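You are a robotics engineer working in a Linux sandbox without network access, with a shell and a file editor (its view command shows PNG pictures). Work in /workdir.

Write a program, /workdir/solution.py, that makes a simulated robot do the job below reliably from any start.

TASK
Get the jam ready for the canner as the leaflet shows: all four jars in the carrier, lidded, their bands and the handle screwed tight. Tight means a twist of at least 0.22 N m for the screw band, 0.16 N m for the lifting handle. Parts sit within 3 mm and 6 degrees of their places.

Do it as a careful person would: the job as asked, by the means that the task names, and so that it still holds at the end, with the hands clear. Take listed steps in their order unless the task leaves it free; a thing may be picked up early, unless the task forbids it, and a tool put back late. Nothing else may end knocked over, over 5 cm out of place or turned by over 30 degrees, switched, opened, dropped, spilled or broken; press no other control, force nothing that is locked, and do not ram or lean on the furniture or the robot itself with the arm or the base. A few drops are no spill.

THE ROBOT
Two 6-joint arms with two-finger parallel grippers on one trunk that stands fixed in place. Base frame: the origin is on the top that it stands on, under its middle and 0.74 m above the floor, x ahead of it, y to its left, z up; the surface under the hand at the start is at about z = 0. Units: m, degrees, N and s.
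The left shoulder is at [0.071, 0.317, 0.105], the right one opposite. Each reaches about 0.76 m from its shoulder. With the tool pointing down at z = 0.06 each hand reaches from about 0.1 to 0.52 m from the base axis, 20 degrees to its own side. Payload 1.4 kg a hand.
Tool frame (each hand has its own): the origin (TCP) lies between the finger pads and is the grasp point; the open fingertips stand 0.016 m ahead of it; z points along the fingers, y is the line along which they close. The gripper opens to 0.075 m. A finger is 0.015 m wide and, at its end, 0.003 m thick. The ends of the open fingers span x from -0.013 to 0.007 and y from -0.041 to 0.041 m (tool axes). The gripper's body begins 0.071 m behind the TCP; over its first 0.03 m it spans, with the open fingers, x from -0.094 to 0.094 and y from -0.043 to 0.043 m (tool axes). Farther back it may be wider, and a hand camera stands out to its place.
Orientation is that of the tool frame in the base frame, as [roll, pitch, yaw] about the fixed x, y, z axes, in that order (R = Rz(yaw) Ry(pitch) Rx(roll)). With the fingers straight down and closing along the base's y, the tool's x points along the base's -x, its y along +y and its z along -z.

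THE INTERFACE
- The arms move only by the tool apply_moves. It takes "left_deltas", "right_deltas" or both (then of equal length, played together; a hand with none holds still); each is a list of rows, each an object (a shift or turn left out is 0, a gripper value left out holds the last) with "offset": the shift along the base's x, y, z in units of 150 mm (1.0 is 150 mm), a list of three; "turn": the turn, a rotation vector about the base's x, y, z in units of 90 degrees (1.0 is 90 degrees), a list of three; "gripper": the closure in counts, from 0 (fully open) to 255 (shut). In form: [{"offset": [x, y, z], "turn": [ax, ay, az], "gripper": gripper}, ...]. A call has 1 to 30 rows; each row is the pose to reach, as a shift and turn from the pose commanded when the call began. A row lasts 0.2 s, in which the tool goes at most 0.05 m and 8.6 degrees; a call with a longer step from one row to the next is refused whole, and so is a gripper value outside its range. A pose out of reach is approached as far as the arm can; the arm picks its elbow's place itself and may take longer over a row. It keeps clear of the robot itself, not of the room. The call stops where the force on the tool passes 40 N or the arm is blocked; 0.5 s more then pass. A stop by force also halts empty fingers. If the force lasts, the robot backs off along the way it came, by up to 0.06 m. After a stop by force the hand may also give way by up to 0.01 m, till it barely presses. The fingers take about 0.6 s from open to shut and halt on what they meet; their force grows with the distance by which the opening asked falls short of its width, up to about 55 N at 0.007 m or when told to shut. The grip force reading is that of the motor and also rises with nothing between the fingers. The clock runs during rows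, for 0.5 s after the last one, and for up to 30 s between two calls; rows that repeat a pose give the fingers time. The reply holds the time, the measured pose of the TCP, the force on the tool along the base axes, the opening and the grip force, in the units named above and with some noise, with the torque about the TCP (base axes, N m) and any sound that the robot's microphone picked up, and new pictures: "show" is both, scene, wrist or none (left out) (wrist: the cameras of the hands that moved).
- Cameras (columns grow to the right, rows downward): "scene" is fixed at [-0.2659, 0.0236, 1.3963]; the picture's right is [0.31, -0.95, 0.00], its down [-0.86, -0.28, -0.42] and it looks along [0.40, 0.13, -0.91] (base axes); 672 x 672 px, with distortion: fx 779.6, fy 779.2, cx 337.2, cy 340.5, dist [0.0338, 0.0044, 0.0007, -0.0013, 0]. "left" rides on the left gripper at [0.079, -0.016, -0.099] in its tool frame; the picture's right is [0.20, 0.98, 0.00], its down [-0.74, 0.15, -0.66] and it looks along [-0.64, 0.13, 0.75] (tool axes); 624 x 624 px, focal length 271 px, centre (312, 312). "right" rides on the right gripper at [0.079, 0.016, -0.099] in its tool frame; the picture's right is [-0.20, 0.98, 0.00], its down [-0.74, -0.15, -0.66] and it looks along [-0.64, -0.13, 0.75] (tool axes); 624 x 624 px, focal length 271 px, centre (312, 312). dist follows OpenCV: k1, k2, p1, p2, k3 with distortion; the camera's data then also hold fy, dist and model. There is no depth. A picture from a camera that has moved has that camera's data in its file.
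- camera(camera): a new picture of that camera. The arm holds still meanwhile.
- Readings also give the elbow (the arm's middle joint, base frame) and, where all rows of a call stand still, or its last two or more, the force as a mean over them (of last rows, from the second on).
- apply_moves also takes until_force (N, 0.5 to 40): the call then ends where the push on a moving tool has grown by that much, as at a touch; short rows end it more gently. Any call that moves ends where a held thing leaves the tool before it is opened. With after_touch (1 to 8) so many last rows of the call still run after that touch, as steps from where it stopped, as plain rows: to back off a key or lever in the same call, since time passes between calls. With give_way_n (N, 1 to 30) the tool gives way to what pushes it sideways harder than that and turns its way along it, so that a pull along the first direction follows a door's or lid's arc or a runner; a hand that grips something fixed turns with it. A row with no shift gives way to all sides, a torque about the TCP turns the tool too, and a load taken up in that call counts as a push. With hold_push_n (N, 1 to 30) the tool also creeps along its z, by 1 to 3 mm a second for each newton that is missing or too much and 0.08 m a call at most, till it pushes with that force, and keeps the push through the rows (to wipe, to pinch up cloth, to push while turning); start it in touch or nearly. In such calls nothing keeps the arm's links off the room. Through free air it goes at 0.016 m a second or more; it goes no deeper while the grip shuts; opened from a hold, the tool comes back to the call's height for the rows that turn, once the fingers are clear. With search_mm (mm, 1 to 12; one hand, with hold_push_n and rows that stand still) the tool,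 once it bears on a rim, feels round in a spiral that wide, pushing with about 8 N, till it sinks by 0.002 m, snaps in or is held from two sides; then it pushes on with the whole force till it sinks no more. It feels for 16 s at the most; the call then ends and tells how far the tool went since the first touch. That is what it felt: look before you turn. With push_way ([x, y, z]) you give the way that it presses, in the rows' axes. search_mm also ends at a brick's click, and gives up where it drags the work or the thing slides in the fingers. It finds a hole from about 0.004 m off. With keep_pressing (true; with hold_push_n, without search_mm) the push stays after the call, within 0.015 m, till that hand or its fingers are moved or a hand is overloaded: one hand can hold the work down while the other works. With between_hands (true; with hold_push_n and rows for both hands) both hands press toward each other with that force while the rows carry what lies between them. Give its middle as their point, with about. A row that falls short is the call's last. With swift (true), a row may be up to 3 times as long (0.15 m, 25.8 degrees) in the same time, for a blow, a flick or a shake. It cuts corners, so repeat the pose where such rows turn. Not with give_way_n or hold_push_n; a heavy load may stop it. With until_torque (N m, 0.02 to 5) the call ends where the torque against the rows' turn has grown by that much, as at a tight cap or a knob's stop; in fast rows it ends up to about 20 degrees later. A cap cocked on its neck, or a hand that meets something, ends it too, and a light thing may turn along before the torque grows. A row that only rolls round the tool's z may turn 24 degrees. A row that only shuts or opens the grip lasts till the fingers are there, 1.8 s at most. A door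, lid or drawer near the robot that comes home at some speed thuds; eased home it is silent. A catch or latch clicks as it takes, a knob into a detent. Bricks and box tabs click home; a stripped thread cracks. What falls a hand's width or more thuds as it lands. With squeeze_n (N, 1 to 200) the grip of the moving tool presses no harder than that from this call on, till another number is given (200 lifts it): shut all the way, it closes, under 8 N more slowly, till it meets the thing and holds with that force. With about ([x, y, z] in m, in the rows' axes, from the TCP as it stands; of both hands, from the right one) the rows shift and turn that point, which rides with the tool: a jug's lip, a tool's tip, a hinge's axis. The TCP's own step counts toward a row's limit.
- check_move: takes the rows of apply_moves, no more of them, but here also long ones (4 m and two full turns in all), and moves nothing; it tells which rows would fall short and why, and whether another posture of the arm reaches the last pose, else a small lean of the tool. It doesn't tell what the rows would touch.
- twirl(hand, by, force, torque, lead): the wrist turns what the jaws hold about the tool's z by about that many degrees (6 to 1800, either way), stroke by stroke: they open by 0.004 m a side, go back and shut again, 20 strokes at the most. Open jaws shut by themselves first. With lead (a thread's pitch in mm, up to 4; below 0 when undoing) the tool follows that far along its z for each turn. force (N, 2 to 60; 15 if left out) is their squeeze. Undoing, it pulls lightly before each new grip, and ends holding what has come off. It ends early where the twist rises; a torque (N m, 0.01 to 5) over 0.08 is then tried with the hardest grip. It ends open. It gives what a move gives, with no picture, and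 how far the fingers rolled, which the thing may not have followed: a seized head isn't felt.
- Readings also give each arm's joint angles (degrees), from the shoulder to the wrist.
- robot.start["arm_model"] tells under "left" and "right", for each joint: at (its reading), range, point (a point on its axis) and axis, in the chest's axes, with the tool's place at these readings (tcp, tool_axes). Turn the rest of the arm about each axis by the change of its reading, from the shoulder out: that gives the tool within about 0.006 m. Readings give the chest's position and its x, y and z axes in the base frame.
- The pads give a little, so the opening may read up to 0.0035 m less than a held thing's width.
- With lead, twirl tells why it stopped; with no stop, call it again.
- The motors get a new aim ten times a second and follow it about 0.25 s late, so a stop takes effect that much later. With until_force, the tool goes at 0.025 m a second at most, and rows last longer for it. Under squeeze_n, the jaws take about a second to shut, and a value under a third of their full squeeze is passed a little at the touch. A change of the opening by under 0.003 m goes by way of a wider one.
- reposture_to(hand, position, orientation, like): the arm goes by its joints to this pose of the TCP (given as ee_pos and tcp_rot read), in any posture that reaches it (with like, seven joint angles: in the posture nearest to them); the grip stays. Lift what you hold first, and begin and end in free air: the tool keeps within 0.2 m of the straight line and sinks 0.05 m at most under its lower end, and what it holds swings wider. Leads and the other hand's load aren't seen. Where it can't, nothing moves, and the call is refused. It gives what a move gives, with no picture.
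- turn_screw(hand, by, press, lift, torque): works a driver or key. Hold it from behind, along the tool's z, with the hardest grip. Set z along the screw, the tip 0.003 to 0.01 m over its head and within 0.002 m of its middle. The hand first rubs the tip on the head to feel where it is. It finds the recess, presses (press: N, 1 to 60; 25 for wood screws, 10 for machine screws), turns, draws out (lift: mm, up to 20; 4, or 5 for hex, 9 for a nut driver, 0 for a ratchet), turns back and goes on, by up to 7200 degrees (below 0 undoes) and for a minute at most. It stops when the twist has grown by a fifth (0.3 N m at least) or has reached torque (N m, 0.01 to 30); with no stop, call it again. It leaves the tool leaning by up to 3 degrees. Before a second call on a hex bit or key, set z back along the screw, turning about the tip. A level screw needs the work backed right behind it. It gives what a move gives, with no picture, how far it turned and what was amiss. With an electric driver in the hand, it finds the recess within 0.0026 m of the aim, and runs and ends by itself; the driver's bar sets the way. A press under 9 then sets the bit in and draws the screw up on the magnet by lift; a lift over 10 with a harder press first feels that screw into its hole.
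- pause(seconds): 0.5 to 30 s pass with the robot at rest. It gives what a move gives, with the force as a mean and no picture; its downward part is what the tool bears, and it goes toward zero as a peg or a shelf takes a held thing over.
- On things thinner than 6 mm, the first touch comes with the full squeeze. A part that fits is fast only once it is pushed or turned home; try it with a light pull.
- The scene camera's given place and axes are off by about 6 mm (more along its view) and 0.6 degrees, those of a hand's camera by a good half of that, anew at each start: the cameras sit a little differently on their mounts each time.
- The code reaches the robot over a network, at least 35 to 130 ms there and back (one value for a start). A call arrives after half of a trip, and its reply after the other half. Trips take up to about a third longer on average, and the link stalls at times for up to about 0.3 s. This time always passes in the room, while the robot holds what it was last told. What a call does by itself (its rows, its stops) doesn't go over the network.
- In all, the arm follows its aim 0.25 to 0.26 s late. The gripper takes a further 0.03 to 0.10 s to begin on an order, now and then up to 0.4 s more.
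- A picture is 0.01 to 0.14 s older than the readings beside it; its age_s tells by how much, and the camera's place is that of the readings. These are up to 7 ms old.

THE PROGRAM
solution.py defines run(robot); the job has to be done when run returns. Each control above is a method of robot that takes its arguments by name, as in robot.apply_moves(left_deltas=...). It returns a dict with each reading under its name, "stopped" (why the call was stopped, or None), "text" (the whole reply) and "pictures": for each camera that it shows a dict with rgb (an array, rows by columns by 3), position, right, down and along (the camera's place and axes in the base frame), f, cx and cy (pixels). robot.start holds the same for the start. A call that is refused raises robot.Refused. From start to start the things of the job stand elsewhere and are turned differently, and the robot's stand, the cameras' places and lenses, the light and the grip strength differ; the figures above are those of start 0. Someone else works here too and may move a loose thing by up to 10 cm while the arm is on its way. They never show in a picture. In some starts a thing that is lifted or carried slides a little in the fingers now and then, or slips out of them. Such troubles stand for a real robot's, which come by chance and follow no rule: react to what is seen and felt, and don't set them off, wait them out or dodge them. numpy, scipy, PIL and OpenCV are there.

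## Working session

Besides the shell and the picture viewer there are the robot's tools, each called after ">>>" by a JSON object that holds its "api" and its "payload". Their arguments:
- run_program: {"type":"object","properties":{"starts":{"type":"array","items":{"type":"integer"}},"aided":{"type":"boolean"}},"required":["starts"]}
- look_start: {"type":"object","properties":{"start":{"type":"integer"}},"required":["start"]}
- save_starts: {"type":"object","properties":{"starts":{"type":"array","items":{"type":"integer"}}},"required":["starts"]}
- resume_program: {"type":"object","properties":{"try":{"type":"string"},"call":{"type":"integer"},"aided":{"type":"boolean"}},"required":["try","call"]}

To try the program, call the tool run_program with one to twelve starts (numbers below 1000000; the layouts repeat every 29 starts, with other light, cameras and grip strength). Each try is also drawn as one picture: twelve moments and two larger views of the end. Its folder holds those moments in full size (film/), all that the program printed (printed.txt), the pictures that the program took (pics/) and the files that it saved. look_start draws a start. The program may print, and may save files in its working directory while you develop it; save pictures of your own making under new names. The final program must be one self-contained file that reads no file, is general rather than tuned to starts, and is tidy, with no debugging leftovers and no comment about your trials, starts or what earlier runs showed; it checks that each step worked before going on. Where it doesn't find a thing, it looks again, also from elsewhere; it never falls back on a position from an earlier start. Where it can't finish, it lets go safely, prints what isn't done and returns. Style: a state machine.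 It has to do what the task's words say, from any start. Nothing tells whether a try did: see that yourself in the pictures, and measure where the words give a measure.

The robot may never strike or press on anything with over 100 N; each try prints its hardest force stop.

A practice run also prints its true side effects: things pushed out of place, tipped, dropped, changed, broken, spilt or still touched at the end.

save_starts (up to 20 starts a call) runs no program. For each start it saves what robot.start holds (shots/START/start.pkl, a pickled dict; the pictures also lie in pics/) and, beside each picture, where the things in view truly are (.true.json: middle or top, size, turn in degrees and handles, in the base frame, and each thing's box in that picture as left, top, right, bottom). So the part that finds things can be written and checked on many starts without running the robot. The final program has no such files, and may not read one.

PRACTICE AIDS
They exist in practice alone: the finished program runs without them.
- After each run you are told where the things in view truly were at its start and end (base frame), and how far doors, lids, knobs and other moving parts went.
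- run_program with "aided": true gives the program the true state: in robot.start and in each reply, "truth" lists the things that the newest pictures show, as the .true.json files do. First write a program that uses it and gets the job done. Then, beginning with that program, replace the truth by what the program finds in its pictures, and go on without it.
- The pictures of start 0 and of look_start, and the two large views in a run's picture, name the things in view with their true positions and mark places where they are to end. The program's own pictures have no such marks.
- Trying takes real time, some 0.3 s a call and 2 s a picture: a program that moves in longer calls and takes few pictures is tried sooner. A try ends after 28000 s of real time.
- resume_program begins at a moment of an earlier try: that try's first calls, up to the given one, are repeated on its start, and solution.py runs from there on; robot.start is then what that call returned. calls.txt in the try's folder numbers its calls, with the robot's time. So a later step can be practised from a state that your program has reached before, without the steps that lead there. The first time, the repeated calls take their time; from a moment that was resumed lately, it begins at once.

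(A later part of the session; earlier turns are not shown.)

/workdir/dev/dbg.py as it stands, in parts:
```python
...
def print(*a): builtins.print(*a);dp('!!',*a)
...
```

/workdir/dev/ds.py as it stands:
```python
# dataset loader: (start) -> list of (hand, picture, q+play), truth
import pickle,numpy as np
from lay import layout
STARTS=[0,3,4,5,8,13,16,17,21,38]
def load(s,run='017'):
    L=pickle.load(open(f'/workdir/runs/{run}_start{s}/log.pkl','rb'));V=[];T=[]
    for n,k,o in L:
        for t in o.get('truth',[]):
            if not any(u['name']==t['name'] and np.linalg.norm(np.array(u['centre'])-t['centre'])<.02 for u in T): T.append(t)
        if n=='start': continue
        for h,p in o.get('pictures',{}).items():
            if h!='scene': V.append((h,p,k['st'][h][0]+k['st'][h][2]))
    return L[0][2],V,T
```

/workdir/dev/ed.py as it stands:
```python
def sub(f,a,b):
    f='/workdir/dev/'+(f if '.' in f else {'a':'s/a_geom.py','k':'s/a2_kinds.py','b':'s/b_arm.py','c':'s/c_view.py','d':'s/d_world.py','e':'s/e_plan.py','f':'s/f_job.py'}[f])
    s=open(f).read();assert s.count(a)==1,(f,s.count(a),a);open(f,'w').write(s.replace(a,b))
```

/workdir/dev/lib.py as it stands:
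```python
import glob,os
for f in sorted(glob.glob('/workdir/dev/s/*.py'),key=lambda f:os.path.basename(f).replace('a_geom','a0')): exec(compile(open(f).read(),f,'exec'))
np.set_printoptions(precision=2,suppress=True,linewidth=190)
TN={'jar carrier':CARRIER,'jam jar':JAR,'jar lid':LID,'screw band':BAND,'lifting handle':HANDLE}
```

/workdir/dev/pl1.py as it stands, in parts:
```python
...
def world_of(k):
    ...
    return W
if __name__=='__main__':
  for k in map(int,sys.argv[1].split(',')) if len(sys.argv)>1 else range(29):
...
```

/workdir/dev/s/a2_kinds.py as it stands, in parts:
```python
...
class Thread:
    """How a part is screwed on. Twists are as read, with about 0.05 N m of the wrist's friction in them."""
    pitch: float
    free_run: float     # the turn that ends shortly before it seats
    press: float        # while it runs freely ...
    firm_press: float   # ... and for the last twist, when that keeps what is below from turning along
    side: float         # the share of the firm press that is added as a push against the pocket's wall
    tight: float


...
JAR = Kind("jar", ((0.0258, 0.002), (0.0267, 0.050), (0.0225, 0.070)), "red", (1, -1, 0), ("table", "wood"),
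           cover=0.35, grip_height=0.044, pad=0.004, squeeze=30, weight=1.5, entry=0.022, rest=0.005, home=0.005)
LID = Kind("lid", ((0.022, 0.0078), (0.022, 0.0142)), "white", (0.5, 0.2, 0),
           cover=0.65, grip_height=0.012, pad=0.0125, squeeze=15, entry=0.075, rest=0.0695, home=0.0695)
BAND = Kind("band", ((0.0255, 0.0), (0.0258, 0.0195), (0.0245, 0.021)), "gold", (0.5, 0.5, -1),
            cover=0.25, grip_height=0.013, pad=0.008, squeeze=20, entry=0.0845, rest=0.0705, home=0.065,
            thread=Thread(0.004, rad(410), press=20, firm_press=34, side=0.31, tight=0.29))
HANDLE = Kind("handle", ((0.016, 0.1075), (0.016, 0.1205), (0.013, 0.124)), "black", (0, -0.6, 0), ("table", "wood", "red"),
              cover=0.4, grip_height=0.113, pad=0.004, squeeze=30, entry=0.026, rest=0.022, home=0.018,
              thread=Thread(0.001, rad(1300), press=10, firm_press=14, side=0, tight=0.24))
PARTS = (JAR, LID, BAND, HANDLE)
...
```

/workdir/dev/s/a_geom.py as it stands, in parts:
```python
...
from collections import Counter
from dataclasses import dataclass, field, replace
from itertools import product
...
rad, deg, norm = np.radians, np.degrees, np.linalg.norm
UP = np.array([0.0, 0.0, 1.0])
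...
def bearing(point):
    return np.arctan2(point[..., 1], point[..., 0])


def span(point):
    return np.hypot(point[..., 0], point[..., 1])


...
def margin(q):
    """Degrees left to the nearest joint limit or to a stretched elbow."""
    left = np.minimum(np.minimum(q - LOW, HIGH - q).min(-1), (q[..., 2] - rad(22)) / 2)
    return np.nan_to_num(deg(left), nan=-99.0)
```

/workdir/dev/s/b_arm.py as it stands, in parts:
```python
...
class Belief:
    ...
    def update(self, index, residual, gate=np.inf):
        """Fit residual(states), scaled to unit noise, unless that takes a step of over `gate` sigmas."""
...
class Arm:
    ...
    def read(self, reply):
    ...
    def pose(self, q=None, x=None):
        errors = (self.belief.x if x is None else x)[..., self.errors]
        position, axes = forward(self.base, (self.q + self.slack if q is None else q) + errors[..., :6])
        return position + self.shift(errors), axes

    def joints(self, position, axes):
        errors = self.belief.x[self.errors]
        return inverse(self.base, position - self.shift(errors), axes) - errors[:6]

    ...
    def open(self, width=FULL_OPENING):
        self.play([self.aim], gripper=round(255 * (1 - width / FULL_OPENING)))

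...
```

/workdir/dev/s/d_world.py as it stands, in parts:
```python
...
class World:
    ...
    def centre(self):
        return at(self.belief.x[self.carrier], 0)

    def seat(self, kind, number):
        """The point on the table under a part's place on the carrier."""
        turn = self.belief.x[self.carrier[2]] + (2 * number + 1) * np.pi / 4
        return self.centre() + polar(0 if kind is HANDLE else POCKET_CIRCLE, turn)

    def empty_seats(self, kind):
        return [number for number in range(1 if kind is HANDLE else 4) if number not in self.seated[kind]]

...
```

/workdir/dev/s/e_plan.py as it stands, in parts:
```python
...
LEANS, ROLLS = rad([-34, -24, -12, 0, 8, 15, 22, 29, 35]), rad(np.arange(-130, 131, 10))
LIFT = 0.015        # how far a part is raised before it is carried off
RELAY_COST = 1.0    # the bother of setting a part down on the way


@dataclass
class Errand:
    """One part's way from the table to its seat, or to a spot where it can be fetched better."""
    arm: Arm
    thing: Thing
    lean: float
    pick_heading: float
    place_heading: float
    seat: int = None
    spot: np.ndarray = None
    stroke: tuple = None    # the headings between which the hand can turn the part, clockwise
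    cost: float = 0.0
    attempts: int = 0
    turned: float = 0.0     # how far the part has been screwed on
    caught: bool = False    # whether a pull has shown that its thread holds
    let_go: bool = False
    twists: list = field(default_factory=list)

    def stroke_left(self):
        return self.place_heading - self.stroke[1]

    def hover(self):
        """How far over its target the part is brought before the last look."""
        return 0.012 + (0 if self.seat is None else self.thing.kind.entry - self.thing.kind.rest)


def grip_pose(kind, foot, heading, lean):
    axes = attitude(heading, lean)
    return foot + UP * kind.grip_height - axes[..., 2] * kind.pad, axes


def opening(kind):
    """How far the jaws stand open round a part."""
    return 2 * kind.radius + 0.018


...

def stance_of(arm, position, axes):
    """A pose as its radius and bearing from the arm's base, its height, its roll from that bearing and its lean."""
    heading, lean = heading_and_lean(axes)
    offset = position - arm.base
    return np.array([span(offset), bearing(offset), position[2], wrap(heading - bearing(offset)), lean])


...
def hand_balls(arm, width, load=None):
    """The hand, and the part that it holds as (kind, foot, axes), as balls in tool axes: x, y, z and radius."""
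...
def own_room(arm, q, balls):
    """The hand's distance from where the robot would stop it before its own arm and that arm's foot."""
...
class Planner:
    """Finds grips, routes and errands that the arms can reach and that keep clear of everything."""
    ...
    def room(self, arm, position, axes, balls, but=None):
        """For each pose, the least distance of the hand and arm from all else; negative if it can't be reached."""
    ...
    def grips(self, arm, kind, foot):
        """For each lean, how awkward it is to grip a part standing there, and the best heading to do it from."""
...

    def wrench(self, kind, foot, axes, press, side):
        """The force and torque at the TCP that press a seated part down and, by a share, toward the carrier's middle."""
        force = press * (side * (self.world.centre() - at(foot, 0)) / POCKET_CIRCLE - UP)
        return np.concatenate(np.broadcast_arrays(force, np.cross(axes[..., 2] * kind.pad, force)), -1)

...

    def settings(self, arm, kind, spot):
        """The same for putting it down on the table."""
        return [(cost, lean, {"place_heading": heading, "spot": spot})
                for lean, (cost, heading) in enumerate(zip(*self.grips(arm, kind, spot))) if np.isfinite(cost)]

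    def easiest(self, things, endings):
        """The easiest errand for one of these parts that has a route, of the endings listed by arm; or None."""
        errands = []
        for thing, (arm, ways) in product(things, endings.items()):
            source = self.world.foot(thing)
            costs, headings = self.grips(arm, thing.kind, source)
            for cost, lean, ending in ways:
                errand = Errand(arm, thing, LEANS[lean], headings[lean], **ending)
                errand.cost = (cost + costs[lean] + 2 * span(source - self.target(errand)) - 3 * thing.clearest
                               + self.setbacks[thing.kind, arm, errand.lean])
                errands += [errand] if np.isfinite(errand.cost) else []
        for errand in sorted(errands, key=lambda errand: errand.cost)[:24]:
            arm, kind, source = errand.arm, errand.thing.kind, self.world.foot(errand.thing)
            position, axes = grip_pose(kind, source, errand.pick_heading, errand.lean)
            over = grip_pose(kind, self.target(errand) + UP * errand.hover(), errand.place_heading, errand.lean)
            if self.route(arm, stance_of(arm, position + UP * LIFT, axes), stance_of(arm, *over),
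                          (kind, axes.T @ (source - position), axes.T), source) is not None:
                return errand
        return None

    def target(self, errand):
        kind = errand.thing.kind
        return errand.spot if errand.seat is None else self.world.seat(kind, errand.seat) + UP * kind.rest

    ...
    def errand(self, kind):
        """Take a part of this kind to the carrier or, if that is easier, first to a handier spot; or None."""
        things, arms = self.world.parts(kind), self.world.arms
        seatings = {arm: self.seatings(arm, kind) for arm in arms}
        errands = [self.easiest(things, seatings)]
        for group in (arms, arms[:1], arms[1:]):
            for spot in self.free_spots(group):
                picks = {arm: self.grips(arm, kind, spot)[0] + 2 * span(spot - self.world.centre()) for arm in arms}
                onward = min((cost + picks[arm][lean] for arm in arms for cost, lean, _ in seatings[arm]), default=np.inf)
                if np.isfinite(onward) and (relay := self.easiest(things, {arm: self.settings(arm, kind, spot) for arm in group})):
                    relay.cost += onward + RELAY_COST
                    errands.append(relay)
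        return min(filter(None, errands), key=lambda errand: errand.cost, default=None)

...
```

```bash
cd /workdir/dev; cat > t16.py <<'E'
exec(open('pl1.py').read().split("if __name__")[0])
for k in range(29):
    W=world_of(k)
    S=[W.seat(JAR,n) for n in range(4)]
    print(k,'C',W.centre()[:2],'seats best r',np.array([min(span(s-a.base) for a in W.arms) for s in S]),'handle',np.array([span(W.centre()-a.base) for a in W.arms]))
E
python t16.py; sed -n 1,200p /workdir/runs/024_start5/out.txt | cut -c1-260 | grep -v settle | tail -60
```

```text
0 C [0.4  0.18] seats best r [0.29 0.37 0.42 0.36] handle [0.36 0.59]
1 C [0.2  0.08] seats best r [0.2  0.29 0.32 0.25] handle [0.26 0.41]
2 C [0.39 0.2 ] seats best r [0.4  0.38 0.29 0.31] handle [0.34 0.6 ]
3 C [0.34 0.23] seats best r [0.33 0.35 0.27 0.23] handle [0.29 0.6 ]
4 C [0.27 0.17] seats best r [0.31 0.23 0.18 0.27] handle [0.24 0.52]
5 C [0.41 0.03] seats best r [0.49 0.46 0.38 0.42] handle [0.45 0.48]
6 C [0.33 0.24] seats best r [0.22 0.25 0.34 0.31] handle [0.28 0.61]
7 C [0.41 0.1 ] seats best r [0.47 0.41 0.34 0.4 ] handle [0.4  0.53]
8 C [0.4  0.28] seats best r [0.31 0.4  0.37 0.28] handle [0.34 0.67]
9 C [ 0.23 -0.17] seats best r [0.21 0.15 0.23 0.28] handle [0.5  0.21]
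10 C [0.39 0.2 ] seats best r [0.4  0.38 0.29 0.31] handle [0.34 0.6 ]
11 C [0.43 0.03] seats best r [0.5  0.49 0.4  0.43] handle [0.46 0.5 ]
12 C [0.36 0.3 ] seats best r [0.34 0.36 0.28 0.25] handle [0.3  0.67]
13 C [0.35 0.34] seats best r [0.33 0.36 0.27 0.24] handle [0.3  0.71]
14 C [0.39 0.19] seats best r [0.32 0.4  0.38 0.29] handle [0.34 0.59]
15 C [0.37 0.21] seats best r [0.37 0.37 0.28 0.28] handle [0.32 0.6 ]
16 C [ 0.26 -0.12] seats best r [0.24 0.22 0.32 0.33] handle [0.46 0.27]
17 C [0.21 0.05] seats best r [0.35 0.26 0.24 0.32] handle [0.29 0.38]
18 C [0.38 0.19] seats best r [0.33 0.4  0.36 0.27] handle [0.34 0.59]
19 C [ 0.28 -0.19] seats best r [0.21 0.2  0.29 0.3 ] handle [0.54 0.25]
20 C [0.29 0.2 ] seats best r [0.28 0.19 0.24 0.31] handle [0.25 0.54]
21 C [0.37 0.27] seats best r [0.36 0.37 0.28 0.27] handle [0.31 0.65]
22 C [0.42 0.19] seats best r [0.4  0.32 0.37 0.44] handle [0.38 0.61]
23 C [0.34 0.02] seats best r [0.43 0.41 0.33 0.36] handle [0.4  0.43]
24 C [0.42 0.15] seats best r [0.42 0.33 0.36 0.45] handle [0.39 0.58]
25 C [0.4  0.24] seats best r [0.32 0.4  0.38 0.29] handle [0.34 0.64]
26 C [0.41 0.23] seats best r [0.41 0.4  0.31 0.32] handle [0.36 0.64]
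27 C [0.29 0.09] seats best r [0.38 0.33 0.25 0.31] handle [0.31 0.45]
28 C [0.26 0.28] seats best r [0.17 0.16 0.25 0.26] handle [0.2  0.62]
[193 534s] approach seen-true [-1.6 -1.7 -0.5]
[196 541s] grasp 
[197 542s] lift w 0.0507 grip [-0.4  0.   7. ] tilt [ 0.1 -0.2] sd [0.7 0.2 0.9] held True abs [-2.1 -0.9  0.5] truetilt 0
[199 548s] carry w 0.0507 grip [-0.6  0.   6.9] tilt [-0.1 -0.1] sd [0.6 0.2 0.9] held True REL [ 0.9 -0.  -0.9] dots True car True truetilt 1
[202 553s] place off [ 0.  -0.5 -1.5] F [1.9 2.4 2.7] -> engage
[204 558s] engage turned 0 w 0.0504 
[208 570s] screw turned 180 w 0.0504 [0 N20 F16/1 M-0.05 z-5.0] [180 N20 F16/0 M0.09 z-7.7]
[208 570s] tug None
[212 579s] regrip turned 180 w 0.0504 
[216 591s] screw turned 360 w 0.0502 [180 N20 F18/0 M-0.02 z-3.7] [360 N20 F19/1 M0.10 z-6.2]
[216 591s] tug None
[220 600s] regrip turned 360 w 0.0504 
[222 604s] screw turned 410 w 0.0502 [360 N20 F18/0 M-0.05 z-7.2] [410 N20 F18/3 M0.07 z-7.4]
    text 229 ['stops so far: 1', 'stopped in row 3 (right hand): the arm was blocked; the commanded pose is now the measured one']
!! tighten: the right arm was stopped: stopped in row 3 (right hand): the arm was blocked; the commanded pose is now the measured one
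[230 614s] recover -> tug
[230 614s] tug None
[233 621s] regrip turned 470 w 0.0507 [410 N34 F32/12 M0.05 z-13.4] [420 N34 F29/8 M0.10 z-12.8] [430 N36 F31/8 M0.09 z-13.8] [440 N38 F33/10 M0.11 z-14.7] [450 N38 F31/12 M0.08 z-13.6] [460 N40 F33/12 M0.27 z-13.8]
    text 242 ['taken']
[243 632s] tighten turned 540 w 0.0504 [470 N33 F30/6 M-0.04 z-14.4] [480 N33 F31/5 M0.26 z-10.7] [490 N34 F31/5 M0.28 z-12.7] [500 N36 F31/5 M0.26 z-14.0] [510 N37 F32/7 M0.26 z-15.3] [520 N38 F32/7 M0.29 z-15.5] [530 N38 F33/9 M0.31 z-15.9] [540 N38 F33/10 M
[245 635s] release 
[246 637s] check share 0.42 measured (array([-0.2, -1.6,  0.7]), 0.8) true (array([ 0. , -1.7, -0.5]), 0) yaw -139.0 below 169.0 diff 52.0
[246 637s] choose === band right lean 22 from [ 392.7 -292. ] r333 roll 50 to 3 [459.6 -17.1] r490 roll 40 stroke [ 60. -70.] cost -0.9
[249 649s] approach seen-true [-1.7 -2.9 -0.5]
[251 653s] grasp 
[252 655s] lift w 0.051 grip [0.3 0.  9. ] tilt [-0.1 -0. ] sd [0.6 0.2 0.9] held True abs [-2.2 -3.  -0.2] truetilt 1
[254 661s] carry w 0.051 grip [-0.2 -0.1  9.3] tilt [-0.2  0.2] sd [0.6 0.2 0.8] held True REL [0.6 0.  0.3] dots True car True truetilt 1
[257 666s] place off [-0.6  0.1 -1.6] F [3.1 3.5 4.2] -> engage
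[259 668s] engage turned 0 w 0.0507 
[263 678s] screw turned 130 w 0.0507 [0 N20 F14/1 M-0.04 z-5.3] [130 N20 F17/1 M0.06 z-7.8]
[263 678s] tug None
[266 685s] regrip turned 130 w 0.0507 
[270 694s] screw turned 260 w 0.0507 [130 N20 F20/2 M0.04 z-1.9] [260 N20 F17/2 M0.06 z-3.4]
[270 694s] tug None
[273 702s] regrip turned 260 w 0.0499 
[277 712s] screw turned 390 w 0.0499 [260 N20 F23/2 M0.02 z-4.5] [390 N20 F19/2 M0.07 z-4.3]
[277 712s] tug None
[280 719s] regrip turned 390 w 0.0502 
[282 723s] screw turned 410 w 0.0502 [390 N20 F19/2 M-0.03 z-5.5] [410 N20 F18/1 M0.06 z-5.6]
    text 283 ['stops so far: 2', 'stopped in row 5 (right hand): the arm was blocked; the commanded pose is now the measured one']
!! tighten: the right arm was stopped: stopped in row 5 (right hand): the arm was blocked; the commanded pose is now the measured one
[284 726s] recover -> tug
[284 726s] tug None
[287 730s] regrip turned 410 w 0.0504 
    text 289 ['stops so far: 3', 'stopped in row 1 (right hand): the arm was blocked; the commanded pose is now the measured one']
!! tighten: the right arm was stopped: stopped in row 1 (right hand): the arm was blocked; the commanded pose is now the measured one
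[290 733s] recover -> tug
[290 733s] tug None
[293 737s] regrip turned 420 w 0.0504 [410 N33 F30/9 M-0.04 z-15.1]
    text 299 ['stops so far: 4', 'stopped in row 3 (right hand): the arm was blocked; the commanded pose is now the measured one']
!! tighten: the right arm was stopped: stopped in row 3 (right hand): the arm was blocked; the commanded pose is now the measured one
[300 746s] recover -> tug
[300 746s] tug None
[303 750s] regrip turned 470 w 0.0507 [420 N32 F31/8 M-0.04 z-15.0] [430 N32 F28/10 M0.07 z-11.9] [440 N34 F29/10 M0.04 z-15.8] [450 N36 F31/10 M0.03 z-16.6] [460 N36 F31/11 M0.00 z-17.0]
    text 311 ['stops so far: 5', 'stopped in row 3 (right hand): the arm was blocked; the commanded pose is now the measured one']
!! tighten: the right arm was stopped: stopped in row 3 (right hand): the arm was blocked; the commanded pose is now the measured one
[314 765s] recover -> finish
[316 775s] finish 
!! Not in place: 3 band(s), 1 handle(s)
END calls 316 time 775.0 cpu 60.897045985
```

```bash
cd /workdir/runs; for s in 1 9 3 0; do echo == $s; grep -E "=== (band|handle)|tighten|regrip.*\[" 024_start$s/out.txt | cut -c1-420 | head -14; done
```

```text
== 1
[182 488s] choose === band right lean 15 from [ 390.6 -121.2] r376 roll 0 to 3 [247.3  39.2] r388 roll 0 stroke [ 90. -90.] cost -1.6
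[228 590s] tighten turned 490 w 0.0502 [410 N34 F26/9 M0.02 z-10.8] [420 N34 F30/9 M0.06 z-12.8] [430 N36 F30/9 M0.10 z-13.0] [440 N38 F32/8 M0.04 z-13.6] [450 N39 F30/10 M0.08 z-13.5] [460 N41 F33/9 M0.17 z-13.6] [470 N42 F37/11 M0.30 z-14.7] [480 N40 F35/10 M0.33 z-14.7] [490 N39 F37/11 M0.32 z-14.7] yaw 76.0 below 36.0 diff 40.0
[251 633s] tighten turned 570 w 0.0501 [490 N33 F32/7 M-0.01 z-11.9] [500 N33 F29/8 M0.20 z-12.1] [510 N35 F31/10 M0.24 z-12.6] [520 N36 F33/10 M0.28 z-12.7] [530 N36 F32/9 M0.28 z-12.6] [540 N37 F32/9 M0.26 z-12.6] [550 N37 F33/9 M0.27 z-12.8] [560 N37 F31/8 M0.31 z-13.2] [570 N38 F33/9 M0.30 z-13.3] yaw -4.0 below -43.0 diff 39.0
[254 637s] choose === band left lean 15 from [ 192.2 -180.7] r498 roll 0 to 0 [240.1 132.3] r246 roll 0 stroke [ 90. -90.] cost -1.4
[306 761s] tighten turned 480 w 0.0504 [410 N34 F25/6 M0.05 z-11.8] [420 N34 F30/6 M0.09 z-12.4] [430 N36 F30/7 M0.11 z-12.7] [440 N38 F33/7 M0.15 z-12.8] [450 N39 F27/8 M0.10 z-12.8] [460 N41 F31/10 M0.16 z-13.1] [470 N42 F32/9 M0.32 z-15.4] [480 N44 F34/10 M0.39 z-15.7] yaw -96.0 below 11.0 diff 253.0
[309 766s] choose === band right lean 15 from [ 360. -200.] r316 roll 0 to 2 [154.2  31.7] r345 roll 0 stroke [ 90. -10.] cost -0.7
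[365 889s] tighten turned 480 w 0.0504 [400 N34 F31/10 M-0.03 z-10.7] [410 N34 F32/7 M0.06 z-11.4] [420 N35 F31/6 M0.10 z-12.3] [430 N37 F33/7 M0.07 z-12.2] [440 N38 F33/8 M0.06 z-12.5] [450 N38 F34/8 M0.10 z-12.8] [460 N38 F35/8 M0.15 z-12.9] [470 N37 F34/8 M0.38 z-13.0] [480 N37 F33/8 M0.35 z-13.0] yaw 115.0 below -133.0 diff 248.0
[368 893s] choose === band right lean 15 from [ 452.3 -391.4] r403 roll 0 to None [ 280. -116.] r287 roll 0 stroke None cost 0.1
[389 941s] choose === band left lean 15 from [ 281.4 -113.3] r469 roll 0 to 1 [146.8 124.7] r196 roll 0 stroke [ 80. -90.] cost -1.4
[436 1049s] tighten turned 490 w 0.0506 [410 N34 F28/10 M0.06 z-9.4] [420 N34 F27/8 M0.10 z-8.8] [430 N36 F29/9 M0.09 z-9.1] [440 N38 F34/11 M0.04 z-9.9] [450 N38 F33/11 M0.08 z-10.3] [460 N38 F33/11 M0.08 z-10.6] [470 N39 F35/11 M0.26 z-10.7] [480 N38 F35/10 M0.34 z-10.9] [490 N37 F32/10 M0.28 z-10.8] yaw -45.0 below -67.0 diff 22.0
[439 1053s] choose === handle left lean 22 from [188.7 325. ] r131 roll 20 to 0 [197.   81.9] r258 roll 0 stroke [ 90. -90.] cost -1.3
[537 1274s] tighten turned 1440 w 0.0306 [1300 N14 F8/1 M0.02 z-6.5] [1310 N14 F14/1 M0.05 z-6.7] [1320 N14 F14/1 M0.05 z-6.6] [1330 N14 F12/0 M0.07 z-6.6] [1340 N16 F16/1 M0.03 z-6.9] [1350 N15 F15/1 M0.07 z-6.9] [1360 N14 F13/2 M0.05 z-6.7] [1370 N15 F13/2 M0.08 z-6.8] [1380 N15 F13/2 M0.06 z-7.1] [1390 N16 F13/1 M0.10 z-7.1] [1400 N16 F14/1 M0.09 z-7.0] [1410 N16 F13/3 M0.07 z-7.2] [1420 N16 F14/1 M0.07 z-7.2] [14
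[547 1290s] tighten turned 1470 w 0.0309 [1440 N14 F12/3 M-0.09 z-6.8] [1450 N14 F13/2 M0.21 z-7.1] [1460 N14 F14/4 M0.31 z-6.9] [1470 N15 F15/2 M0.97 z-7.1] yaw 68.0 below 94.0 diff 334.0
== 9
[206 595s] choose === band right lean 15 from [ 504.3 -403.7] r456 roll 0 to 0 [ 269.9 -123.1] r275 roll 0 stroke [ 90. -90.] cost -1.3
[256 707s] tighten turned 490 w 0.0502 [410 N34 F27/11 M0.05 z-11.3] [420 N34 F32/12 M0.05 z-11.8] [430 N35 F31/12 M0.06 z-12.2] [440 N37 F35/13 M0.09 z-12.4] [450 N37 F28/12 M0.11 z-12.4] [460 N39 F30/11 M0.15 z-12.5] [470 N41 F36/11 M0.33 z-13.1] [480 N40 F35/9 M0.34 z-13.3] [490 N39 F34/9 M0.25 z-13.2] yaw -140.0 below 12.0 diff 208.0
[277 748s] tighten turned 550 w 0.0505 [490 N33 F25/6 M0.02 z-12.1] [500 N33 F31/11 M0.25 z-12.2] [510 N34 F33/12 M0.28 z-12.5] [520 N35 F32/11 M0.25 z-12.2] [530 N35 F32/12 M0.31 z-12.6] [540 N36 F32/13 M0.27 z-12.7] [550 N36 F33/12 M0.29 z-12.4] yaw 162.0 below -46.0 diff 208.0
[280 753s] choose === band right lean 8 from [ 367.3 -552.5] r398 roll 0 to 3 [ 275.7 -216.2] r231 roll 0 stroke [ 90. -90.] cost -1.2
[333 872s] tighten turned 490 w 0.0504 [410 N34 F26/9 M0.07 z-10.6] [420 N34 F30/10 M0.09 z-11.6] [430 N36 F28/10 M0.07 z-11.6] [440 N38 F28/9 M0.06 z-11.9] [450 N40 F29/9 M0.10 z-11.9] [460 N42 F29/9 M0.09 z-12.0] [470 N44 F33/10 M0.30 z-12.2] [480 N44 F36/11 M0.32 z-12.6] [490 N43 F38/12 M0.35 z-13.0] yaw -128.0 below -3.0 diff 235.0
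[336 877s] choose === band right lean 8 from [ 128.1 -612.8] r320 roll 0 to 1 [ 176.8 -128.8] r207 roll 0 stroke [ 90. -90.] cost -0.7
[343 899s] choose === band right lean 0 from [ 128.3 -613. ] r320 roll 50 to 2 [ 182.5 -221.9] r145 roll 40 stroke [ 90. -90.] cost -0.2
[350 918s] choose === band right lean 22 from [ 380.5 -711.5] r522 roll -40 to None [ 296. -468.] r290 roll -50 stroke None cost 0.4
[367 955s] choose === band right lean 8 from [ 294.6 -465.7] r287 roll -50 to 1 [ 176.6 -128.7] r207 roll -50 stroke [ 90. -90.] cost -0.1
[413 1058s] tighten turned 490 w 0.0499 [410 N34 F27/9 M0.03 z-9.3] [420 N34 F29/8 M0.09 z-10.5] [430 N36 F28/8 M0.04 z-10.2] [440 N38 F28/8 M0.10 z-10.6] [450 N40 F30/9 M0.11 z-10.8] [460 N42 F30/9 M0.11 z-11.1] [470 N44 F36/11 M0.33 z-11.5] [480 N43 F35/11 M0.36 z-11.8] [490 N42 F33/10 M0.37 z-12.0] yaw 6.0 below 142.0 diff 224.0
[431 1095s] tighten turned 520 w 0.0502 [490 N33 F30/9 M-0.01 z-10.0] [500 N33 F29/9 M0.27 z-10.5] [510 N35 F30/8 M0.34 z-10.4] [520 N37 F33/10 M0.31 z-10.4] yaw -24.0 below 114.0 diff 222.0
[450 1131s] tighten turned 560 w 0.05 [520 N32 F28/8 M-0.15 z-10.3] [530 N32 F28/9 M0.26 z-10.7] [540 N34 F30/9 M0.30 z-10.7] [550 N35 F31/8 M0.29 z-10.8] [560 N36 F31/10 M0.33 z-10.8] yaw -62.0 below 76.0 diff 222.0
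[468 1166s] tighten turned 590 w 0.0503 [560 N31 F29/8 M-0.06 z-9.2] [570 N31 F26/7 M0.25 z-9.7] [580 N33 F29/8 M0.35 z-9.8] [590 N34 F30/8 M0.37 z-9.8] yaw -93.0 below 45.0 diff 222.0
[488 1203s] tighten turned 640 w 0.0503 [590 N30 F24/8 M-0.14 z-10.0] [600 N30 F24/8 M0.26 z-10.3] [610 N32 F28/9 M0.29 z-10.3] [620 N33 F27/8 M0.28 z-10.5] [630 N35 F31/10 M0.29 z-10.6] [640 N34 F30/9 M0.34 z-10.6] yaw -143.0 below -5.0 diff 222.0
== 3
[189 512s] choose === band left lean 15 from [439.6 -42.5] r511 roll 0 to 3 [353.9 165.4] r323 roll 0 stroke [ 90. -90.] cost -1.5
[231 607s] tighten turned 490 w 0.0504 [410 N34 F25/8 M0.03 z-12.4] [420 N34 F29/9 M0.07 z-13.4] [430 N36 F31/10 M0.07 z-13.8] [440 N38 F33/10 M0.02 z-14.1] [450 N39 F28/9 M0.11 z-14.1] [460 N41 F30/9 M0.10 z-14.3] [470 N43 F36/9 M0.28 z-15.9] [480 N41 F35/9 M0.32 z-15.5] [490 N40 F36/12 M0.32 z-15.4] yaw -112.0 below 98.0 diff 150.0
[234 612s] choose === band left lean 22 from [ 297.7 -184. ] r539 roll 0 to 2 [276.2 217.2] r232 roll 0 stroke [ 90. -90.] cost -1.1
[278 711s] tighten turned 490 w 0.05 [410 N34 F26/10 M0.10 z-9.6] [420 N34 F29/9 M0.07 z-12.2] [430 N36 F30/9 M0.08 z-12.9] [440 N38 F33/10 M0.09 z-13.1] [450 N39 F28/9 M0.05 z-12.0] [460 N41 F32/12 M0.17 z-13.4] [470 N42 F33/11 M0.31 z-13.5] [480 N42 F35/13 M0.32 z-14.0] [490 N42 F34/12 M0.32 z-14.0] yaw -47.0 below 114.0 diff 199.0
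[281 715s] choose === band right lean 15 from [ 475.  -164.6] r437 roll 0 to None [264.  12.] r373 roll 0 stroke None cost -0.0
[303 769s] choose === band left lean 15 from [265.4  12.7] r353 roll 0 to 0 [402.1 243.2] r347 roll 0 stroke [ 90. -90.] cost -1.5
[355 892s] tighten turned 480 w 0.05 [410 N34 F27/9 M0.00 z-13.5] [420 N34 F28/10 M0.06 z-14.7] [430 N36 F32/12 M0.07 z-14.9] [440 N37 F32/13 M0.09 z-15.1] [450 N38 F30/10 M0.08 z-15.1] [460 N40 F31/11 M0.14 z-15.4] [470 N42 F36/9 M0.33 z-18.0] [480 N41 F34/10 M0.40 z-18.3] yaw -118.0 below 174.0 diff 68.0
[358 897s] choose === band right lean 8 from [ 189.5 -357.7] r142 roll -40 to None [264.  12.] r373 roll 0 stroke None cost 0.5
[375 939s] choose === band left lean 15 from [265.3  12.9] r353 roll 0 to 1 [325.1 295.1] r265 roll 0 stroke [ 90. -90.] cost -1.5
[422 1052s] tighten turned 480 w 0.0504 [410 N34 F24/7 M0.04 z-11.1] [420 N34 F27/6 M0.09 z-13.2] [430 N36 F28/6 M0.11 z-13.7] [440 N38 F32/7 M0.14 z-13.7] [450 N39 F26/8 M0.13 z-13.7] [460 N41 F28/9 M0.17 z-14.0] [470 N43 F33/8 M0.37 z-15.2] [480 N44 F35/11 M0.33 z-15.3] yaw -6.0 below 40.0 diff 314.0
[425 1056s] choose === handle left lean 22 from [116.4 401.5] r116 roll 20 to 0 [339.7 230.2] r288 roll 0 stroke [ 90. -90.] cost -1.1
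[522 1278s] tighten turned 1440 w 0.0304 [1300 N14 F12/1 M0.07 z-5.1] [1310 N14 F13/1 M0.05 z-5.1] [1320 N14 F13/1 M0.05 z-5.3] [1330 N15 F13/0 M0.07 z-5.5] [1340 N16 F14/0 M0.04 z-5.6] [1350 N16 F12/2 M0.05 z-6.0] [1360 N17 F14/2 M0.09 z-6.3] [1370 N17 F15/2 M0.07 z-6.4] [1380 N16 F13/1 M0.07 z-6.3] [1390 N17 F14/1 M0.08 z-6.5] [1400 N17 F14/2 M0.05 z-6.4] [1410 N17 F15/1 M0.05 z-6.4] [1420 N16 F14/1 M0.05 z-6.4] [1
[531 1293s] tighten turned 1460 w 0.0304 [1440 N14 F13/1 M-0.12 z-4.9] [1450 N14 F16/3 M0.30 z-4.9] [1460 N13 F13/2 M0.37 z-4.8] yaw -44.0 below -124.0 diff 80.0
== 0
[204 589s] choose === band left lean 15 from [ 238.9 -125.7] r462 roll 50 to 2 [378.2 117.6] r367 roll 50 stroke [ 90. -90.] cost -1.5
!! tighten: the left arm was stopped: stopped in row 1 (left hand): the arm was blocked; the commanded pose is now the measured one
[254 702s] regrip turned 480 w 0.0503 [410 N34 F26/8 M0.00 z-11.8] [420 N34 F29/8 M0.11 z-12.8] [430 N36 F30/10 M0.08 z-13.4] [440 N38 F34/9 M0.07 z-13.7] [450 N38 F29/8 M0.11 z-13.7] [460 N40 F30/9 M0.21 z-13.9] [470 N42 F36/11 M0.35 z-14.9]
[262 712s] tighten turned 530 w 0.0503 [480 N33 F29/8 M-0.10 z-13.6] [490 N33 F30/10 M0.24 z-13.6] [500 N35 F31/11 M0.27 z-13.8] [510 N36 F33/11 M0.30 z-14.2] [520 N36 F31/10 M0.25 z-14.1] [530 N37 F32/10 M0.33 z-14.5] yaw 59.0 below -137.0 diff 196.0
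[265 717s] choose === band left lean 29 from [526.7 -13.1] r562 roll -20 to 0 [417.8 243.6] r362 roll -50 stroke [ 90. -90.] cost -0.8
[311 823s] tighten turned 480 w 0.0502 [410 N34 F31/7 M0.12 z-14.4] [420 N34 F30/8 M0.14 z-14.8] [430 N36 F33/9 M0.14 z-15.3] [440 N37 F34/9 M0.16 z-15.6] [450 N37 F34/9 M0.16 z-16.0] [460 N37 F33/9 M0.26 z-16.2] [470 N38 F32/8 M0.38 z-16.0] [480 N39 F35/8 M0.38 z-16.0] yaw -88.0 below -19.0 diff 291.0
[314 828s] choose === band left lean 8 from [174.8 -24.7] r344 roll -50 to 1 [335.  200.4] r292 roll -50 stroke [ 90. -90.] cost -0.7
[360 933s] tighten turned 490 w 0.0505 [410 N34 F28/8 M0.04 z-7.8] [420 N34 F31/10 M0.07 z-10.6] [430 N36 F29/9 M0.08 z-10.1] [440 N38 F29/10 M0.06 z-10.7] [450 N40 F31/11 M0.05 z-10.9] [460 N42 F35/12 M0.19 z-11.0] [470 N42 F33/10 M0.27 z-11.1] [480 N42 F37/12 M0.30 z-11.5] [490 N41 F37/10 M0.39 z-12.3] yaw -146.0 below 139.0 diff 75.0
[363 938s] choose === band right lean 15 from [ 307.6 -287.4] r248 roll -50 to None [ 296. -132.] r290 roll -50 stroke None cost 0.6
[395 1011s] choose === band left lean 22 from [ 294.7 -136.4] r496 roll -50 to 3 [460.9 160.9] r424 roll -50 stroke [ 60. -60.] cost -0.7
!! tighten: the left arm was stopped: stopped in row 1 (left hand): the arm was blocked; the commanded pose is now the measured one
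[452 1144s] regrip turned 440 w 0.0503 [410 N34 F31/9 M0.04 z-14.7] [420 N34 F32/13 M0.07 z-14.4] [430 N35 F32/7 M0.08 z-14.9]
!! tighten: the left arm was stopped: stopped in row 1 (left hand): the arm was blocked; the commanded pose is now the measured one
[465 1162s] regrip turned 520 w 0.05 [440 N33 F30/8 M-0.14 z-14.3] [450 N33 F30/12 M0.05 z-14.2] [460 N35 F32/12 M0.02 z-14.7] [470 N35 F34/12 M0.11 z-15.4] [480 N35 F32/12 M0.32 z-15.4] [490 N36 F34/14 M0.28 z-15.5] [500 N35 F32/13 M0.25 z-15.8] [510 N35 F31/7 M0.32 z-16.1]
```

```bash
cd /workdir/dev; cp -r s s_024; cat > p1.py <<'E'
from ed import sub
sub('k','''    """How a part is screwed on. Twists are as read, with about 0.05 N m of the wrist's friction in them."""
    pitch: float
    free_run: float     # the turn that ends shortly before it seats
    press: float        # while it runs freely ...
    firm_press: float   # ... and for the last twist, when that keeps what is below from turning along
    side: float         # the share of the firm press that is added as a push against the pocket's wall
    tight: float
''','''    """How a part is screwed on."""
    pitch: float
    free_run: float     # the turn that ends shortly before it seats
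    press: float        # while it runs freely
    firm_press: float   # for the last twist, when this press and ...
    side: float         # ... this push against the pocket's wall keep what is below from turning along
    tight: float        # how much the twist must rise over that of the free run
''')
sub('k','Thread(0.004, rad(410), press=20, firm_press=34, side=0.31, tight=0.29)','Thread(0.004, rad(430), press=20, firm_press=28, side=21, tight=0.22)')
sub('k','Thread(0.001, rad(1300), press=10, firm_press=14, side=0, tight=0.24)','Thread(0.001, rad(1380), press=10, firm_press=14, side=0, tight=0.18)')
sub('a','''WRIST =''','''MOST_STRAIN = rad([8.6, 8.6, 8.6, 26, 26, 26])    # an aim farther beyond a joint's angle counts as a block
WRIST =''')
sub('e','''RELAY_COST = 1.0    # the bother of setting a part down on the way
''','''RELAY_COST = 1.0    # the bother of setting a part down on the way
PUSH_BELOW = 0.038  # how far under the grip a side push must act for a jar not to tip
STEP = rad(10)      # between the headings of a stroke
''')
sub('e','''    stroke: tuple = None    # the headings between which the hand can turn the part, clockwise
''','''    stroke: tuple = None    # the headings between which the hand can turn the part, clockwise, ...
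    firm_stroke: tuple = None   # ... and those between which it can also push it ...
    side: float = 0.0       # ... with this force along the line of closing
''')
sub('e','''    twists: list = field(default_factory=list)

    def stroke_left(self):
        return self.place_heading - self.stroke[1]
''','''    idle_twists: np.ndarray = None

    def run_left(self):
        """How far the part is still to be turned before the first firm stroke."""
        return self.thing.kind.thread.free_run - np.ptp(self.firm_stroke) - self.turned
''')
s=open('s/e_plan.py').read()
a=s.index('    def wrench(self, kind, foot');b=s.index('    def settings(self')
s=s[:a]+'''    def strokes(self, arm, kind, foot, lean):
        """How the hand can screw a part on, as fields of an errand, or None."""
        headings = bearing(foot - arm.base) + np.arange(9, -10, -1) * STEP
        position, axes = grip_pose(kind, foot, headings, lean)
        q, balls = arm.joints(position, axes), hand_balls(arm, opening(kind))
        free = (self.room(arm, position, axes, balls, foot) > 0.008) & (margin(q) > 6)

        def longest_run(press, side, most):
            strain = arm.strain(q, seat_wrench(arm, kind, q, press, side))
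            loads = np.nan_to_num(abs(strain / MOST_STRAIN), nan=9)
            able = free & (own_room(arm, q + strain, balls) > 0.008) & (margin(q + strain) > 2) & (loads.max(1) < 1.01)
            runs = [np.arange(first, min(first + most + 1, first + np.cumprod(able[first:]).sum())) for first in range(len(q))]
            run = max(runs, key=lambda run: len(run) - (loads[run] ** 2).sum() / 100)
            return len(run) - (loads[run] ** 2).sum() / 100, tuple(headings[run[[0, -1]]]) if len(run) > 5 else None, side

        stroke = longest_run(kind.thread.press, 0, 18)[1]
        _, firm_stroke, side = max((longest_run(kind.thread.firm_press, way * kind.thread.side, 9) for way in (1, -1)),
                                   key=lambda run: run[0])
        return stroke and firm_stroke and {"stroke": stroke, "firm_stroke": firm_stroke, "side": side}

    def seatings(self, arm, kind):
        """The ways for an arm to put a part on the carrier: cost, number of the lean and the errand's second half."""
        ways, feet = [], {number: self.world.seat(kind, number) + UP * kind.rest for number in self.world.empty_seats(kind)}
        for number, foot in feet.items():
            far_first = 15 * max(span(other - arm.base) - span(foot - arm.base) for other in feet.values()) * (kind is JAR)
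            for lean, (cost, heading) in enumerate(zip(*self.grips(arm, kind, foot))):
                ending = {"place_heading": heading, "seat": number}
                if kind.thread and np.isfinite(cost):
                    strokes = self.strokes(arm, kind, foot, LEANS[lean])
                    cost += 3 / np.ptp(strokes["stroke"]) + 1 / np.ptp(strokes["firm_stroke"]) if strokes else np.inf
                    ending.update(strokes or {})
                if np.isfinite(cost):
                    ways.append((cost + far_first + reach_cost(arm, foot), lean, ending))
        return ways

'''+s[b:]
s=s.replace('''def stance_of(arm''','''def seat_wrench(arm, kind, q, press, side):
    """The force and torque at the TCP that push a seated part sideways and press it down as far as the shoulder bears."""
    axes = arm.pose(q)[1]
    push, unit = (np.concatenate([force, np.cross(axes[..., 2] * kind.pad - UP * PUSH_BELOW, force)], -1)
                  for force in np.broadcast_arrays(side * axes[..., 1], -UP))
    most = (MOST_STRAIN[1] - arm.strain(q, push)[..., 1]) / abs(arm.strain(q, unit)[..., 1])
    return push + np.minimum(press, most)[..., None] * unit


def reach_cost(arm, point):
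    """An arm that is stretched out is less exact and less strong."""
    return (max(span(point - arm.base) - 0.36, 0) / 0.08) ** 2


def stance_of(arm''',1)
s=s.replace('''                errand.cost = (cost + costs[lean] + 2 * span(source - self.target(errand)) - 3 * thing.clearest
                               + self.setbacks[thing.kind, arm, errand.lean])''','''                errand.cost = (cost + costs[lean] + reach_cost(arm, source) / 4 + 2 * span(source - self.target(errand))
                               - 3 * thing.clearest + self.setbacks[thing.kind, arm, errand.lean])''')
s=s.replace('''picks = {arm: self.grips(arm, kind, spot)[0] + 2 * span(spot - self.world.centre()) for arm in arms}''','''picks = {arm: self.grips(arm, kind, spot)[0] + reach_cost(arm, spot) / 4 + 2 * span(spot - self.world.centre())
                         for arm in arms}''')
open('s/e_plan.py','w').write(s)
sub('a','from dataclasses import dataclass, field, replace','from dataclasses import dataclass, replace')
E
python p1.py; cat > t17.py <<'E'
exec(open('pl1.py').read().split("if __name__")[0])
for k in map(int,sys.argv[1].split(',')):
    W=world_of(k);P=Planner(W);W.seated[JAR]=W.seated[LID]=W.seated[BAND]={0,1,2,3};W.loose=[]
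    for n in range(4):
        f=W.seat(BAND,n)+UP*BAND.rest;a=min(W.arms,key=lambda a:span(f-a.base));o=f'{k} seat{n} r{span(f-a.base):.2f} '
        for lean in LEANS[3:]:
            s=P.strokes(a,BAND,f,lean);b=bearing(f-a.base)
            if s:
                q=a.joints(*grip_pose(BAND,f,np.array(s['firm_stroke']),lean));w=seat_wrench(a,BAND,q,BAND.thread.firm_press,s['side'])
                o+=f"| {deg(lean):.0f}: {deg(np.ptp(s['stroke'])):.0f} [{deg(s['firm_stroke'][0]-b):.0f},{deg(s['firm_stroke'][1]-b):.0f}]{'+-'[s['side']<0]} N{-w[:,2].max():.0f} "
        print(o)
E
python t17.py 11,5,7,0,9,28,23
```

```text
11 seat0 r0.50 | 22: 120 [20,-50]+ N24 | 29: 120 [20,-60]+ N24 
11 seat1 r0.49 | 15: 80 [10,-40]+ N25 | 22: 120 [20,-50]+ N25 | 29: 140 [20,-60]+ N25 
11 seat2 r0.40 | 8: 180 [30,-40]+ N28 | 15: 180 [30,-50]+ N28 | 22: 180 [30,-50]+ N28 | 29: 180 [20,-60]+ N28 
11 seat3 r0.43 | 8: 180 [20,-40]+ N28 | 15: 180 [30,-50]+ N28 | 22: 160 [30,-50]+ N28 | 29: 160 [20,-60]+ N28 
5 seat0 r0.49 | 22: 120 [20,-50]+ N25 | 29: 140 [20,-60]+ N25 
5 seat1 r0.46 | 15: 140 [20,-50]+ N27 | 22: 160 [30,-50]+ N26 | 29: 160 [20,-60]+ N26 
5 seat2 r0.38 | 8: 180 [30,-40]+ N28 | 15: 180 [30,-50]+ N28 | 22: 180 [30,-50]+ N28 | 29: 180 [20,-60]+ N28 
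5 seat3 r0.42 | 8: 180 [20,-40]+ N28 | 15: 180 [30,-50]+ N28 | 22: 180 [30,-50]+ N28 | 29: 180 [20,-60]+ N28 
7 seat0 r0.47 | 15: 120 [20,-50]+ N26 | 22: 140 [30,-50]+ N25 | 29: 140 [20,-60]+ N26 
7 seat1 r0.41 | 8: 180 [20,-40]+ N28 | 15: 180 [30,-50]+ N28 | 22: 180 [30,-50]+ N28 | 29: 180 [20,-60]+ N28 
7 seat2 r0.34 | 8: 180 [40,-40]+ N28 | 15: 180 [40,-50]+ N28 | 22: 180 [30,-50]+ N28 | 29: 180 [20,-60]+ N28 
7 seat3 r0.40 | 8: 180 [30,-40]+ N28 | 15: 180 [30,-50]+ N28 | 22: 180 [30,-50]+ N28 | 29: 180 [20,-60]+ N28 
0 seat0 r0.29 | 8: 180 [40,-40]+ N28 | 15: 180 [40,-50]+ N28 | 22: 180 [30,-50]+ N28 | 29: 180 [50,-20]- N28 
0 seat1 r0.37 | 8: 180 [30,-40]+ N28 | 15: 180 [40,-50]+ N28 | 22: 180 [30,-50]+ N28 | 29: 180 [20,-60]+ N28 
0 seat2 r0.42 | 8: 180 [20,-40]+ N28 | 15: 180 [30,-50]+ N28 | 22: 180 [30,-50]+ N28 | 29: 160 [20,-60]+ N28 
0 seat3 r0.36 | 8: 180 [30,-40]+ N28 | 15: 180 [40,-50]+ N28 | 22: 180 [30,-50]+ N28 | 29: 180 [20,-60]+ N28 
9 seat0 r0.21 | 8: 180 [20,-50]+ N28 | 15: 180 [10,-50]+ N28 | 22: 70 [0,-50]+ N28 
9 seat1 r0.15 | 0: 180 [10,-40]+ N28 
9 seat2 r0.23 | 8: 180 [40,-40]- N28 | 15: 180 [10,-50]+ N28 | 22: 90 [10,-50]+ N28 | 29: 70 [0,-50]+ N28 
9 seat3 r0.28 | 8: 180 [40,-40]+ N28 | 15: 180 [40,-50]+ N28 | 22: 180 [50,-30]- N28 | 29: 180 [10,-50]+ N28 
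28 seat0 r0.17 | 8: 80 [50,-10]- N28 
28 seat1 r0.16 | 8: 80 [50,0]- N28 
28 seat2 r0.25 | 8: 180 [40,-40]+ N28 | 15: 180 [40,-50]+ N28 | 22: 180 [50,-10]- N28 | 29: 80 [50,0]- N28 
28 seat3 r0.26 | 8: 180 [40,-40]+ N28 | 15: 180 [40,-50]+ N28 | 22: 180 [50,-10]- N28 | 29: 80 [50,0]- N28 
23 seat0 r0.43 | 8: 180 [20,-40]+ N28 | 15: 180 [30,-50]+ N28 | 22: 180 [30,-50]+ N28 | 29: 160 [20,-60]+ N28 
23 seat1 r0.41 | 8: 180 [20,-40]+ N28 | 15: 180 [30,-50]+ N28 | 22: 180 [30,-50]+ N28 | 29: 180 [20,-60]+ N28 
23 seat2 r0.33 | 8: 180 [40,-40]+ N28 | 15: 180 [40,-50]+ N28 | 22: 180 [30,-50]+ N28 | 29: 180 [20,-60]+ N28 
23 seat3 r0.36 | 8: 180 [30,-40]+ N28 | 15: 180 [40,-50]+ N28 | 22: 180 [30,-50]+ N28 | 29: 180 [20,-60]+ N28 
```

```bash
cd /workdir/dev; cat > t18.py <<'E'
exec(open('pl1.py').read().split("if __name__")[0])
np.set_printoptions(precision=0)
for k,n,lean in ((5,0,22),(0,0,15),(28,1,8)):
    W=world_of(k);f=W.seat(BAND,n)+UP*BAND.rest;a=min(W.arms,key=lambda a:span(f-a.base));print(k,n,span(f-a.base))
    for r in range(90,-91,-20):
        o=f'{r:4d} '
        for side in (21,-21):
            q=a.joints(*grip_pose(BAND,f,bearing(f-a.base)+rad(r),rad(lean)));w=seat_wrench(a,BAND,q,28,side);s=a.strain(q,w)
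            o+=f' | N{-w[2]:.0f} {deg(s)} m{margin(q+s):.0f} own{own_room(a,q+s,hand_balls(a,.07))*1e3:.0f}'
        print(o,deg(q))
E
python t18.py
```

```text
5 0 0.4910186921934652
  90  | Nnan [nan nan nan nan nan nan] m-99 own341 | Nnan [nan nan nan nan nan nan] m-99 own341 [32. nan nan nan 22. 93.]
  70  | N23 [ 3.  9.  7. 35.  5. -7.] m-34 own96 | N28 [ -3.   9.   2. -31. -12.   7.] m6 own281 [32. 54. 33. 87. 21. 71.]
  50  | N23 [ 5.  9.  8. 32. 14. -7.] m-16 own87 | N28 [ -5.   9.   3. -22. -19.   7.] m14 own274 [33. 46. 48. 73. 17. 50.]
  30  | N24 [ 6.  9.  7. 24. 20. -7.] m-0 own105 | N27 [ -6.   9.   4. -11. -24.   7.] m19 own226 [34. 42. 56. 64. 11. 30.]
  10  | N25 [ 7.  9.  6. 14. 24. -7.] m15 own142 | N26 [ -7.   9.   5.   1. -25.   7.] m21 own183 [35. 40. 59. 60.  4. 10.]
 -10  | N26 [ 7.  9.  5.  1. 25. -7.] m21 own181 | N25 [ -7.   9.   6.  14. -24.   7.] m15 own148 [ 36.  40.  59.  60.  -4. -10.]
 -30  | N27 [  6.   9.   4. -11.  24.  -7.] m19 own238 | N24 [ -6.   9.   7.  24. -20.   7.] m-0 own124 [ 37.  42.  56.  64. -11. -30.]
 -50  | N28 [  5.   9.   3. -22.  19.  -7.] m14 own278 | N23 [ -5.   9.   8.  32. -14.   7.] m-16 own116 [ 37.  46.  48.  73. -17. -50.]
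 -70  | N28 [  3.   9.   2. -31.  12.  -7.] m6 own281 | N23 [-3.  9.  7. 35. -5.  7.] m-34 own99 [ 38.  54.  33.  87. -21. -71.]
 -90  | Nnan [nan nan nan nan nan nan] m-99 own341 | Nnan [nan nan nan nan nan nan] m-99 own341 [ 38.  nan  nan  nan -22. -93.]
0 0 0.29274961862510607
  90  | N28 [ 0.  6. 10. 35. -1. -6.] m-16 own6 | N28 [ -0.   5.   0. -35.  -0.   6.] m21 own241 [-21.   5. 106.  69.  15.  91.]
  70  | N28 [ 2.  6. 10. 34.  8. -6.] m-10 own21 | N28 [ -2.   5.   1. -32.  -9.   6.] m42 own242 [-21.   3. 108.  64.  14.  70.]
  50  | N28 [ 3.  6.  9. 29. 16. -6.] m-0 own49 | N28 [ -3.   5.   2. -25. -17.   6.] m44 own179 [-21.   2. 109.  59.  12.  49.]
  30  | N28 [ 4.  6.  8. 21. 22. -6.] m12 own43 | N28 [ -4.   5.   3. -15. -22.   6.] m46 own123 [-20.   1. 111.  56.   7.  29.]
  10  | N28 [ 4.  6.  6. 10. 25. -6.] m25 own63 | N28 [ -4.   5.   5.  -3. -25.   6.] m37 own82 [-20.   0. 111.  54.   3.  10.]
 -10  | N28 [ 4.  5.  5. -3. 25. -6.] m37 own100 | N28 [ -4.   6.   6.  10. -25.   6.] m25 own68 [-20.   0. 111.  54.  -3. -10.]
 -30  | N28 [  4.   5.   3. -15.  22.  -6.] m46 own153 | N28 [ -4.   6.   8.  21. -22.   6.] m12 own33 [-20.   1. 111.  56.  -7. -29.]
 -50  | N28 [  3.   5.   2. -25.  17.  -6.] m44 own215 | N28 [ -3.   6.   9.  29. -16.   6.] m-0 own29 [-20.   2. 109.  59. -12. -49.]
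 -70  | N28 [  2.   5.   1. -32.   9.  -6.] m42 own242 | N28 [-2.  6. 10. 34. -8.  6.] m-10 own21 [-20.   3. 108.  64. -14. -70.]
 -90  | N28 [ -0.   5.   0. -35.   0.  -6.] m21 own241 | N28 [ 0.  6. 10. 35.  1.  6.] m-16 own6 [-20.   5. 106.  69. -15. -91.]
28 1 0.16026288662167895
  90  | N28 [ 0.  4.  9. 35.  6. -6.] m-20 own-46 | N28 [ -0.   2.   1. -35.  -0.   6.] m29 own142 [-13. -25. 131.  73.   8.  83.]
  70  | N28 [ 1.  4.  9. 31. 14. -6.] m-13 own-48 | N28 [ -1.   2.   1. -32.  -9.   6.] m44 own127 [-14. -24. 130.  71.   7.  64.]
  50  | N28 [ 2.  3.  8. 24. 20. -6.] m-4 own-27 | N28 [ -2.   2.   2. -26. -16.   6.] m43 own90 [-15. -24. 130.  68.   6.  45.]
  30  | N28 [ 2.  3.  7. 14. 24. -6.] m7 own-25 | N28 [ -2.   2.   3. -17. -21.   6.] m39 own83 [-17. -23. 130.  66.   4.  27.]
  10  | N28 [ 2.  3.  6.  4. 26. -6.] m19 own-12 | N28 [ -2.   3.   4.  -7. -25.   6.] m29 own47 [-19. -23. 130.  65.   1.   9.]
 -10  | N28 [ 2.  3.  4. -7. 25. -6.] m29 own16 | N28 [ -2.   3.   6.   4. -26.   6.] m19 own5 [-21. -23. 130.  65.  -1.  -9.]
 -30  | N28 [  2.   2.   3. -17.  21.  -6.] m39 own56 | N28 [ -2.   3.   7.  14. -24.   6.] m7 own-27 [-23. -23. 130.  66.  -4. -27.]
 -50  | N28 [  2.   2.   2. -26.  16.  -6.] m43 own103 | N28 [ -2.   3.   8.  24. -20.   6.] m-4 own-27 [-25. -24. 130.  68.  -6. -45.]
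 -70  | N28 [  1.   2.   1. -32.   9.  -6.] m44 own132 | N28 [ -1.   4.   9.  31. -14.   6.] m-13 own-48 [-26. -24. 130.  71.  -7. -64.]
 -90  | N28 [ -0.   2.   1. -35.   0.  -6.] m29 own122 | N28 [ 0.  4.  9. 35. -6.  6.] m-20 own-46 [-27. -25. 131.  73.  -8. -83.]
```

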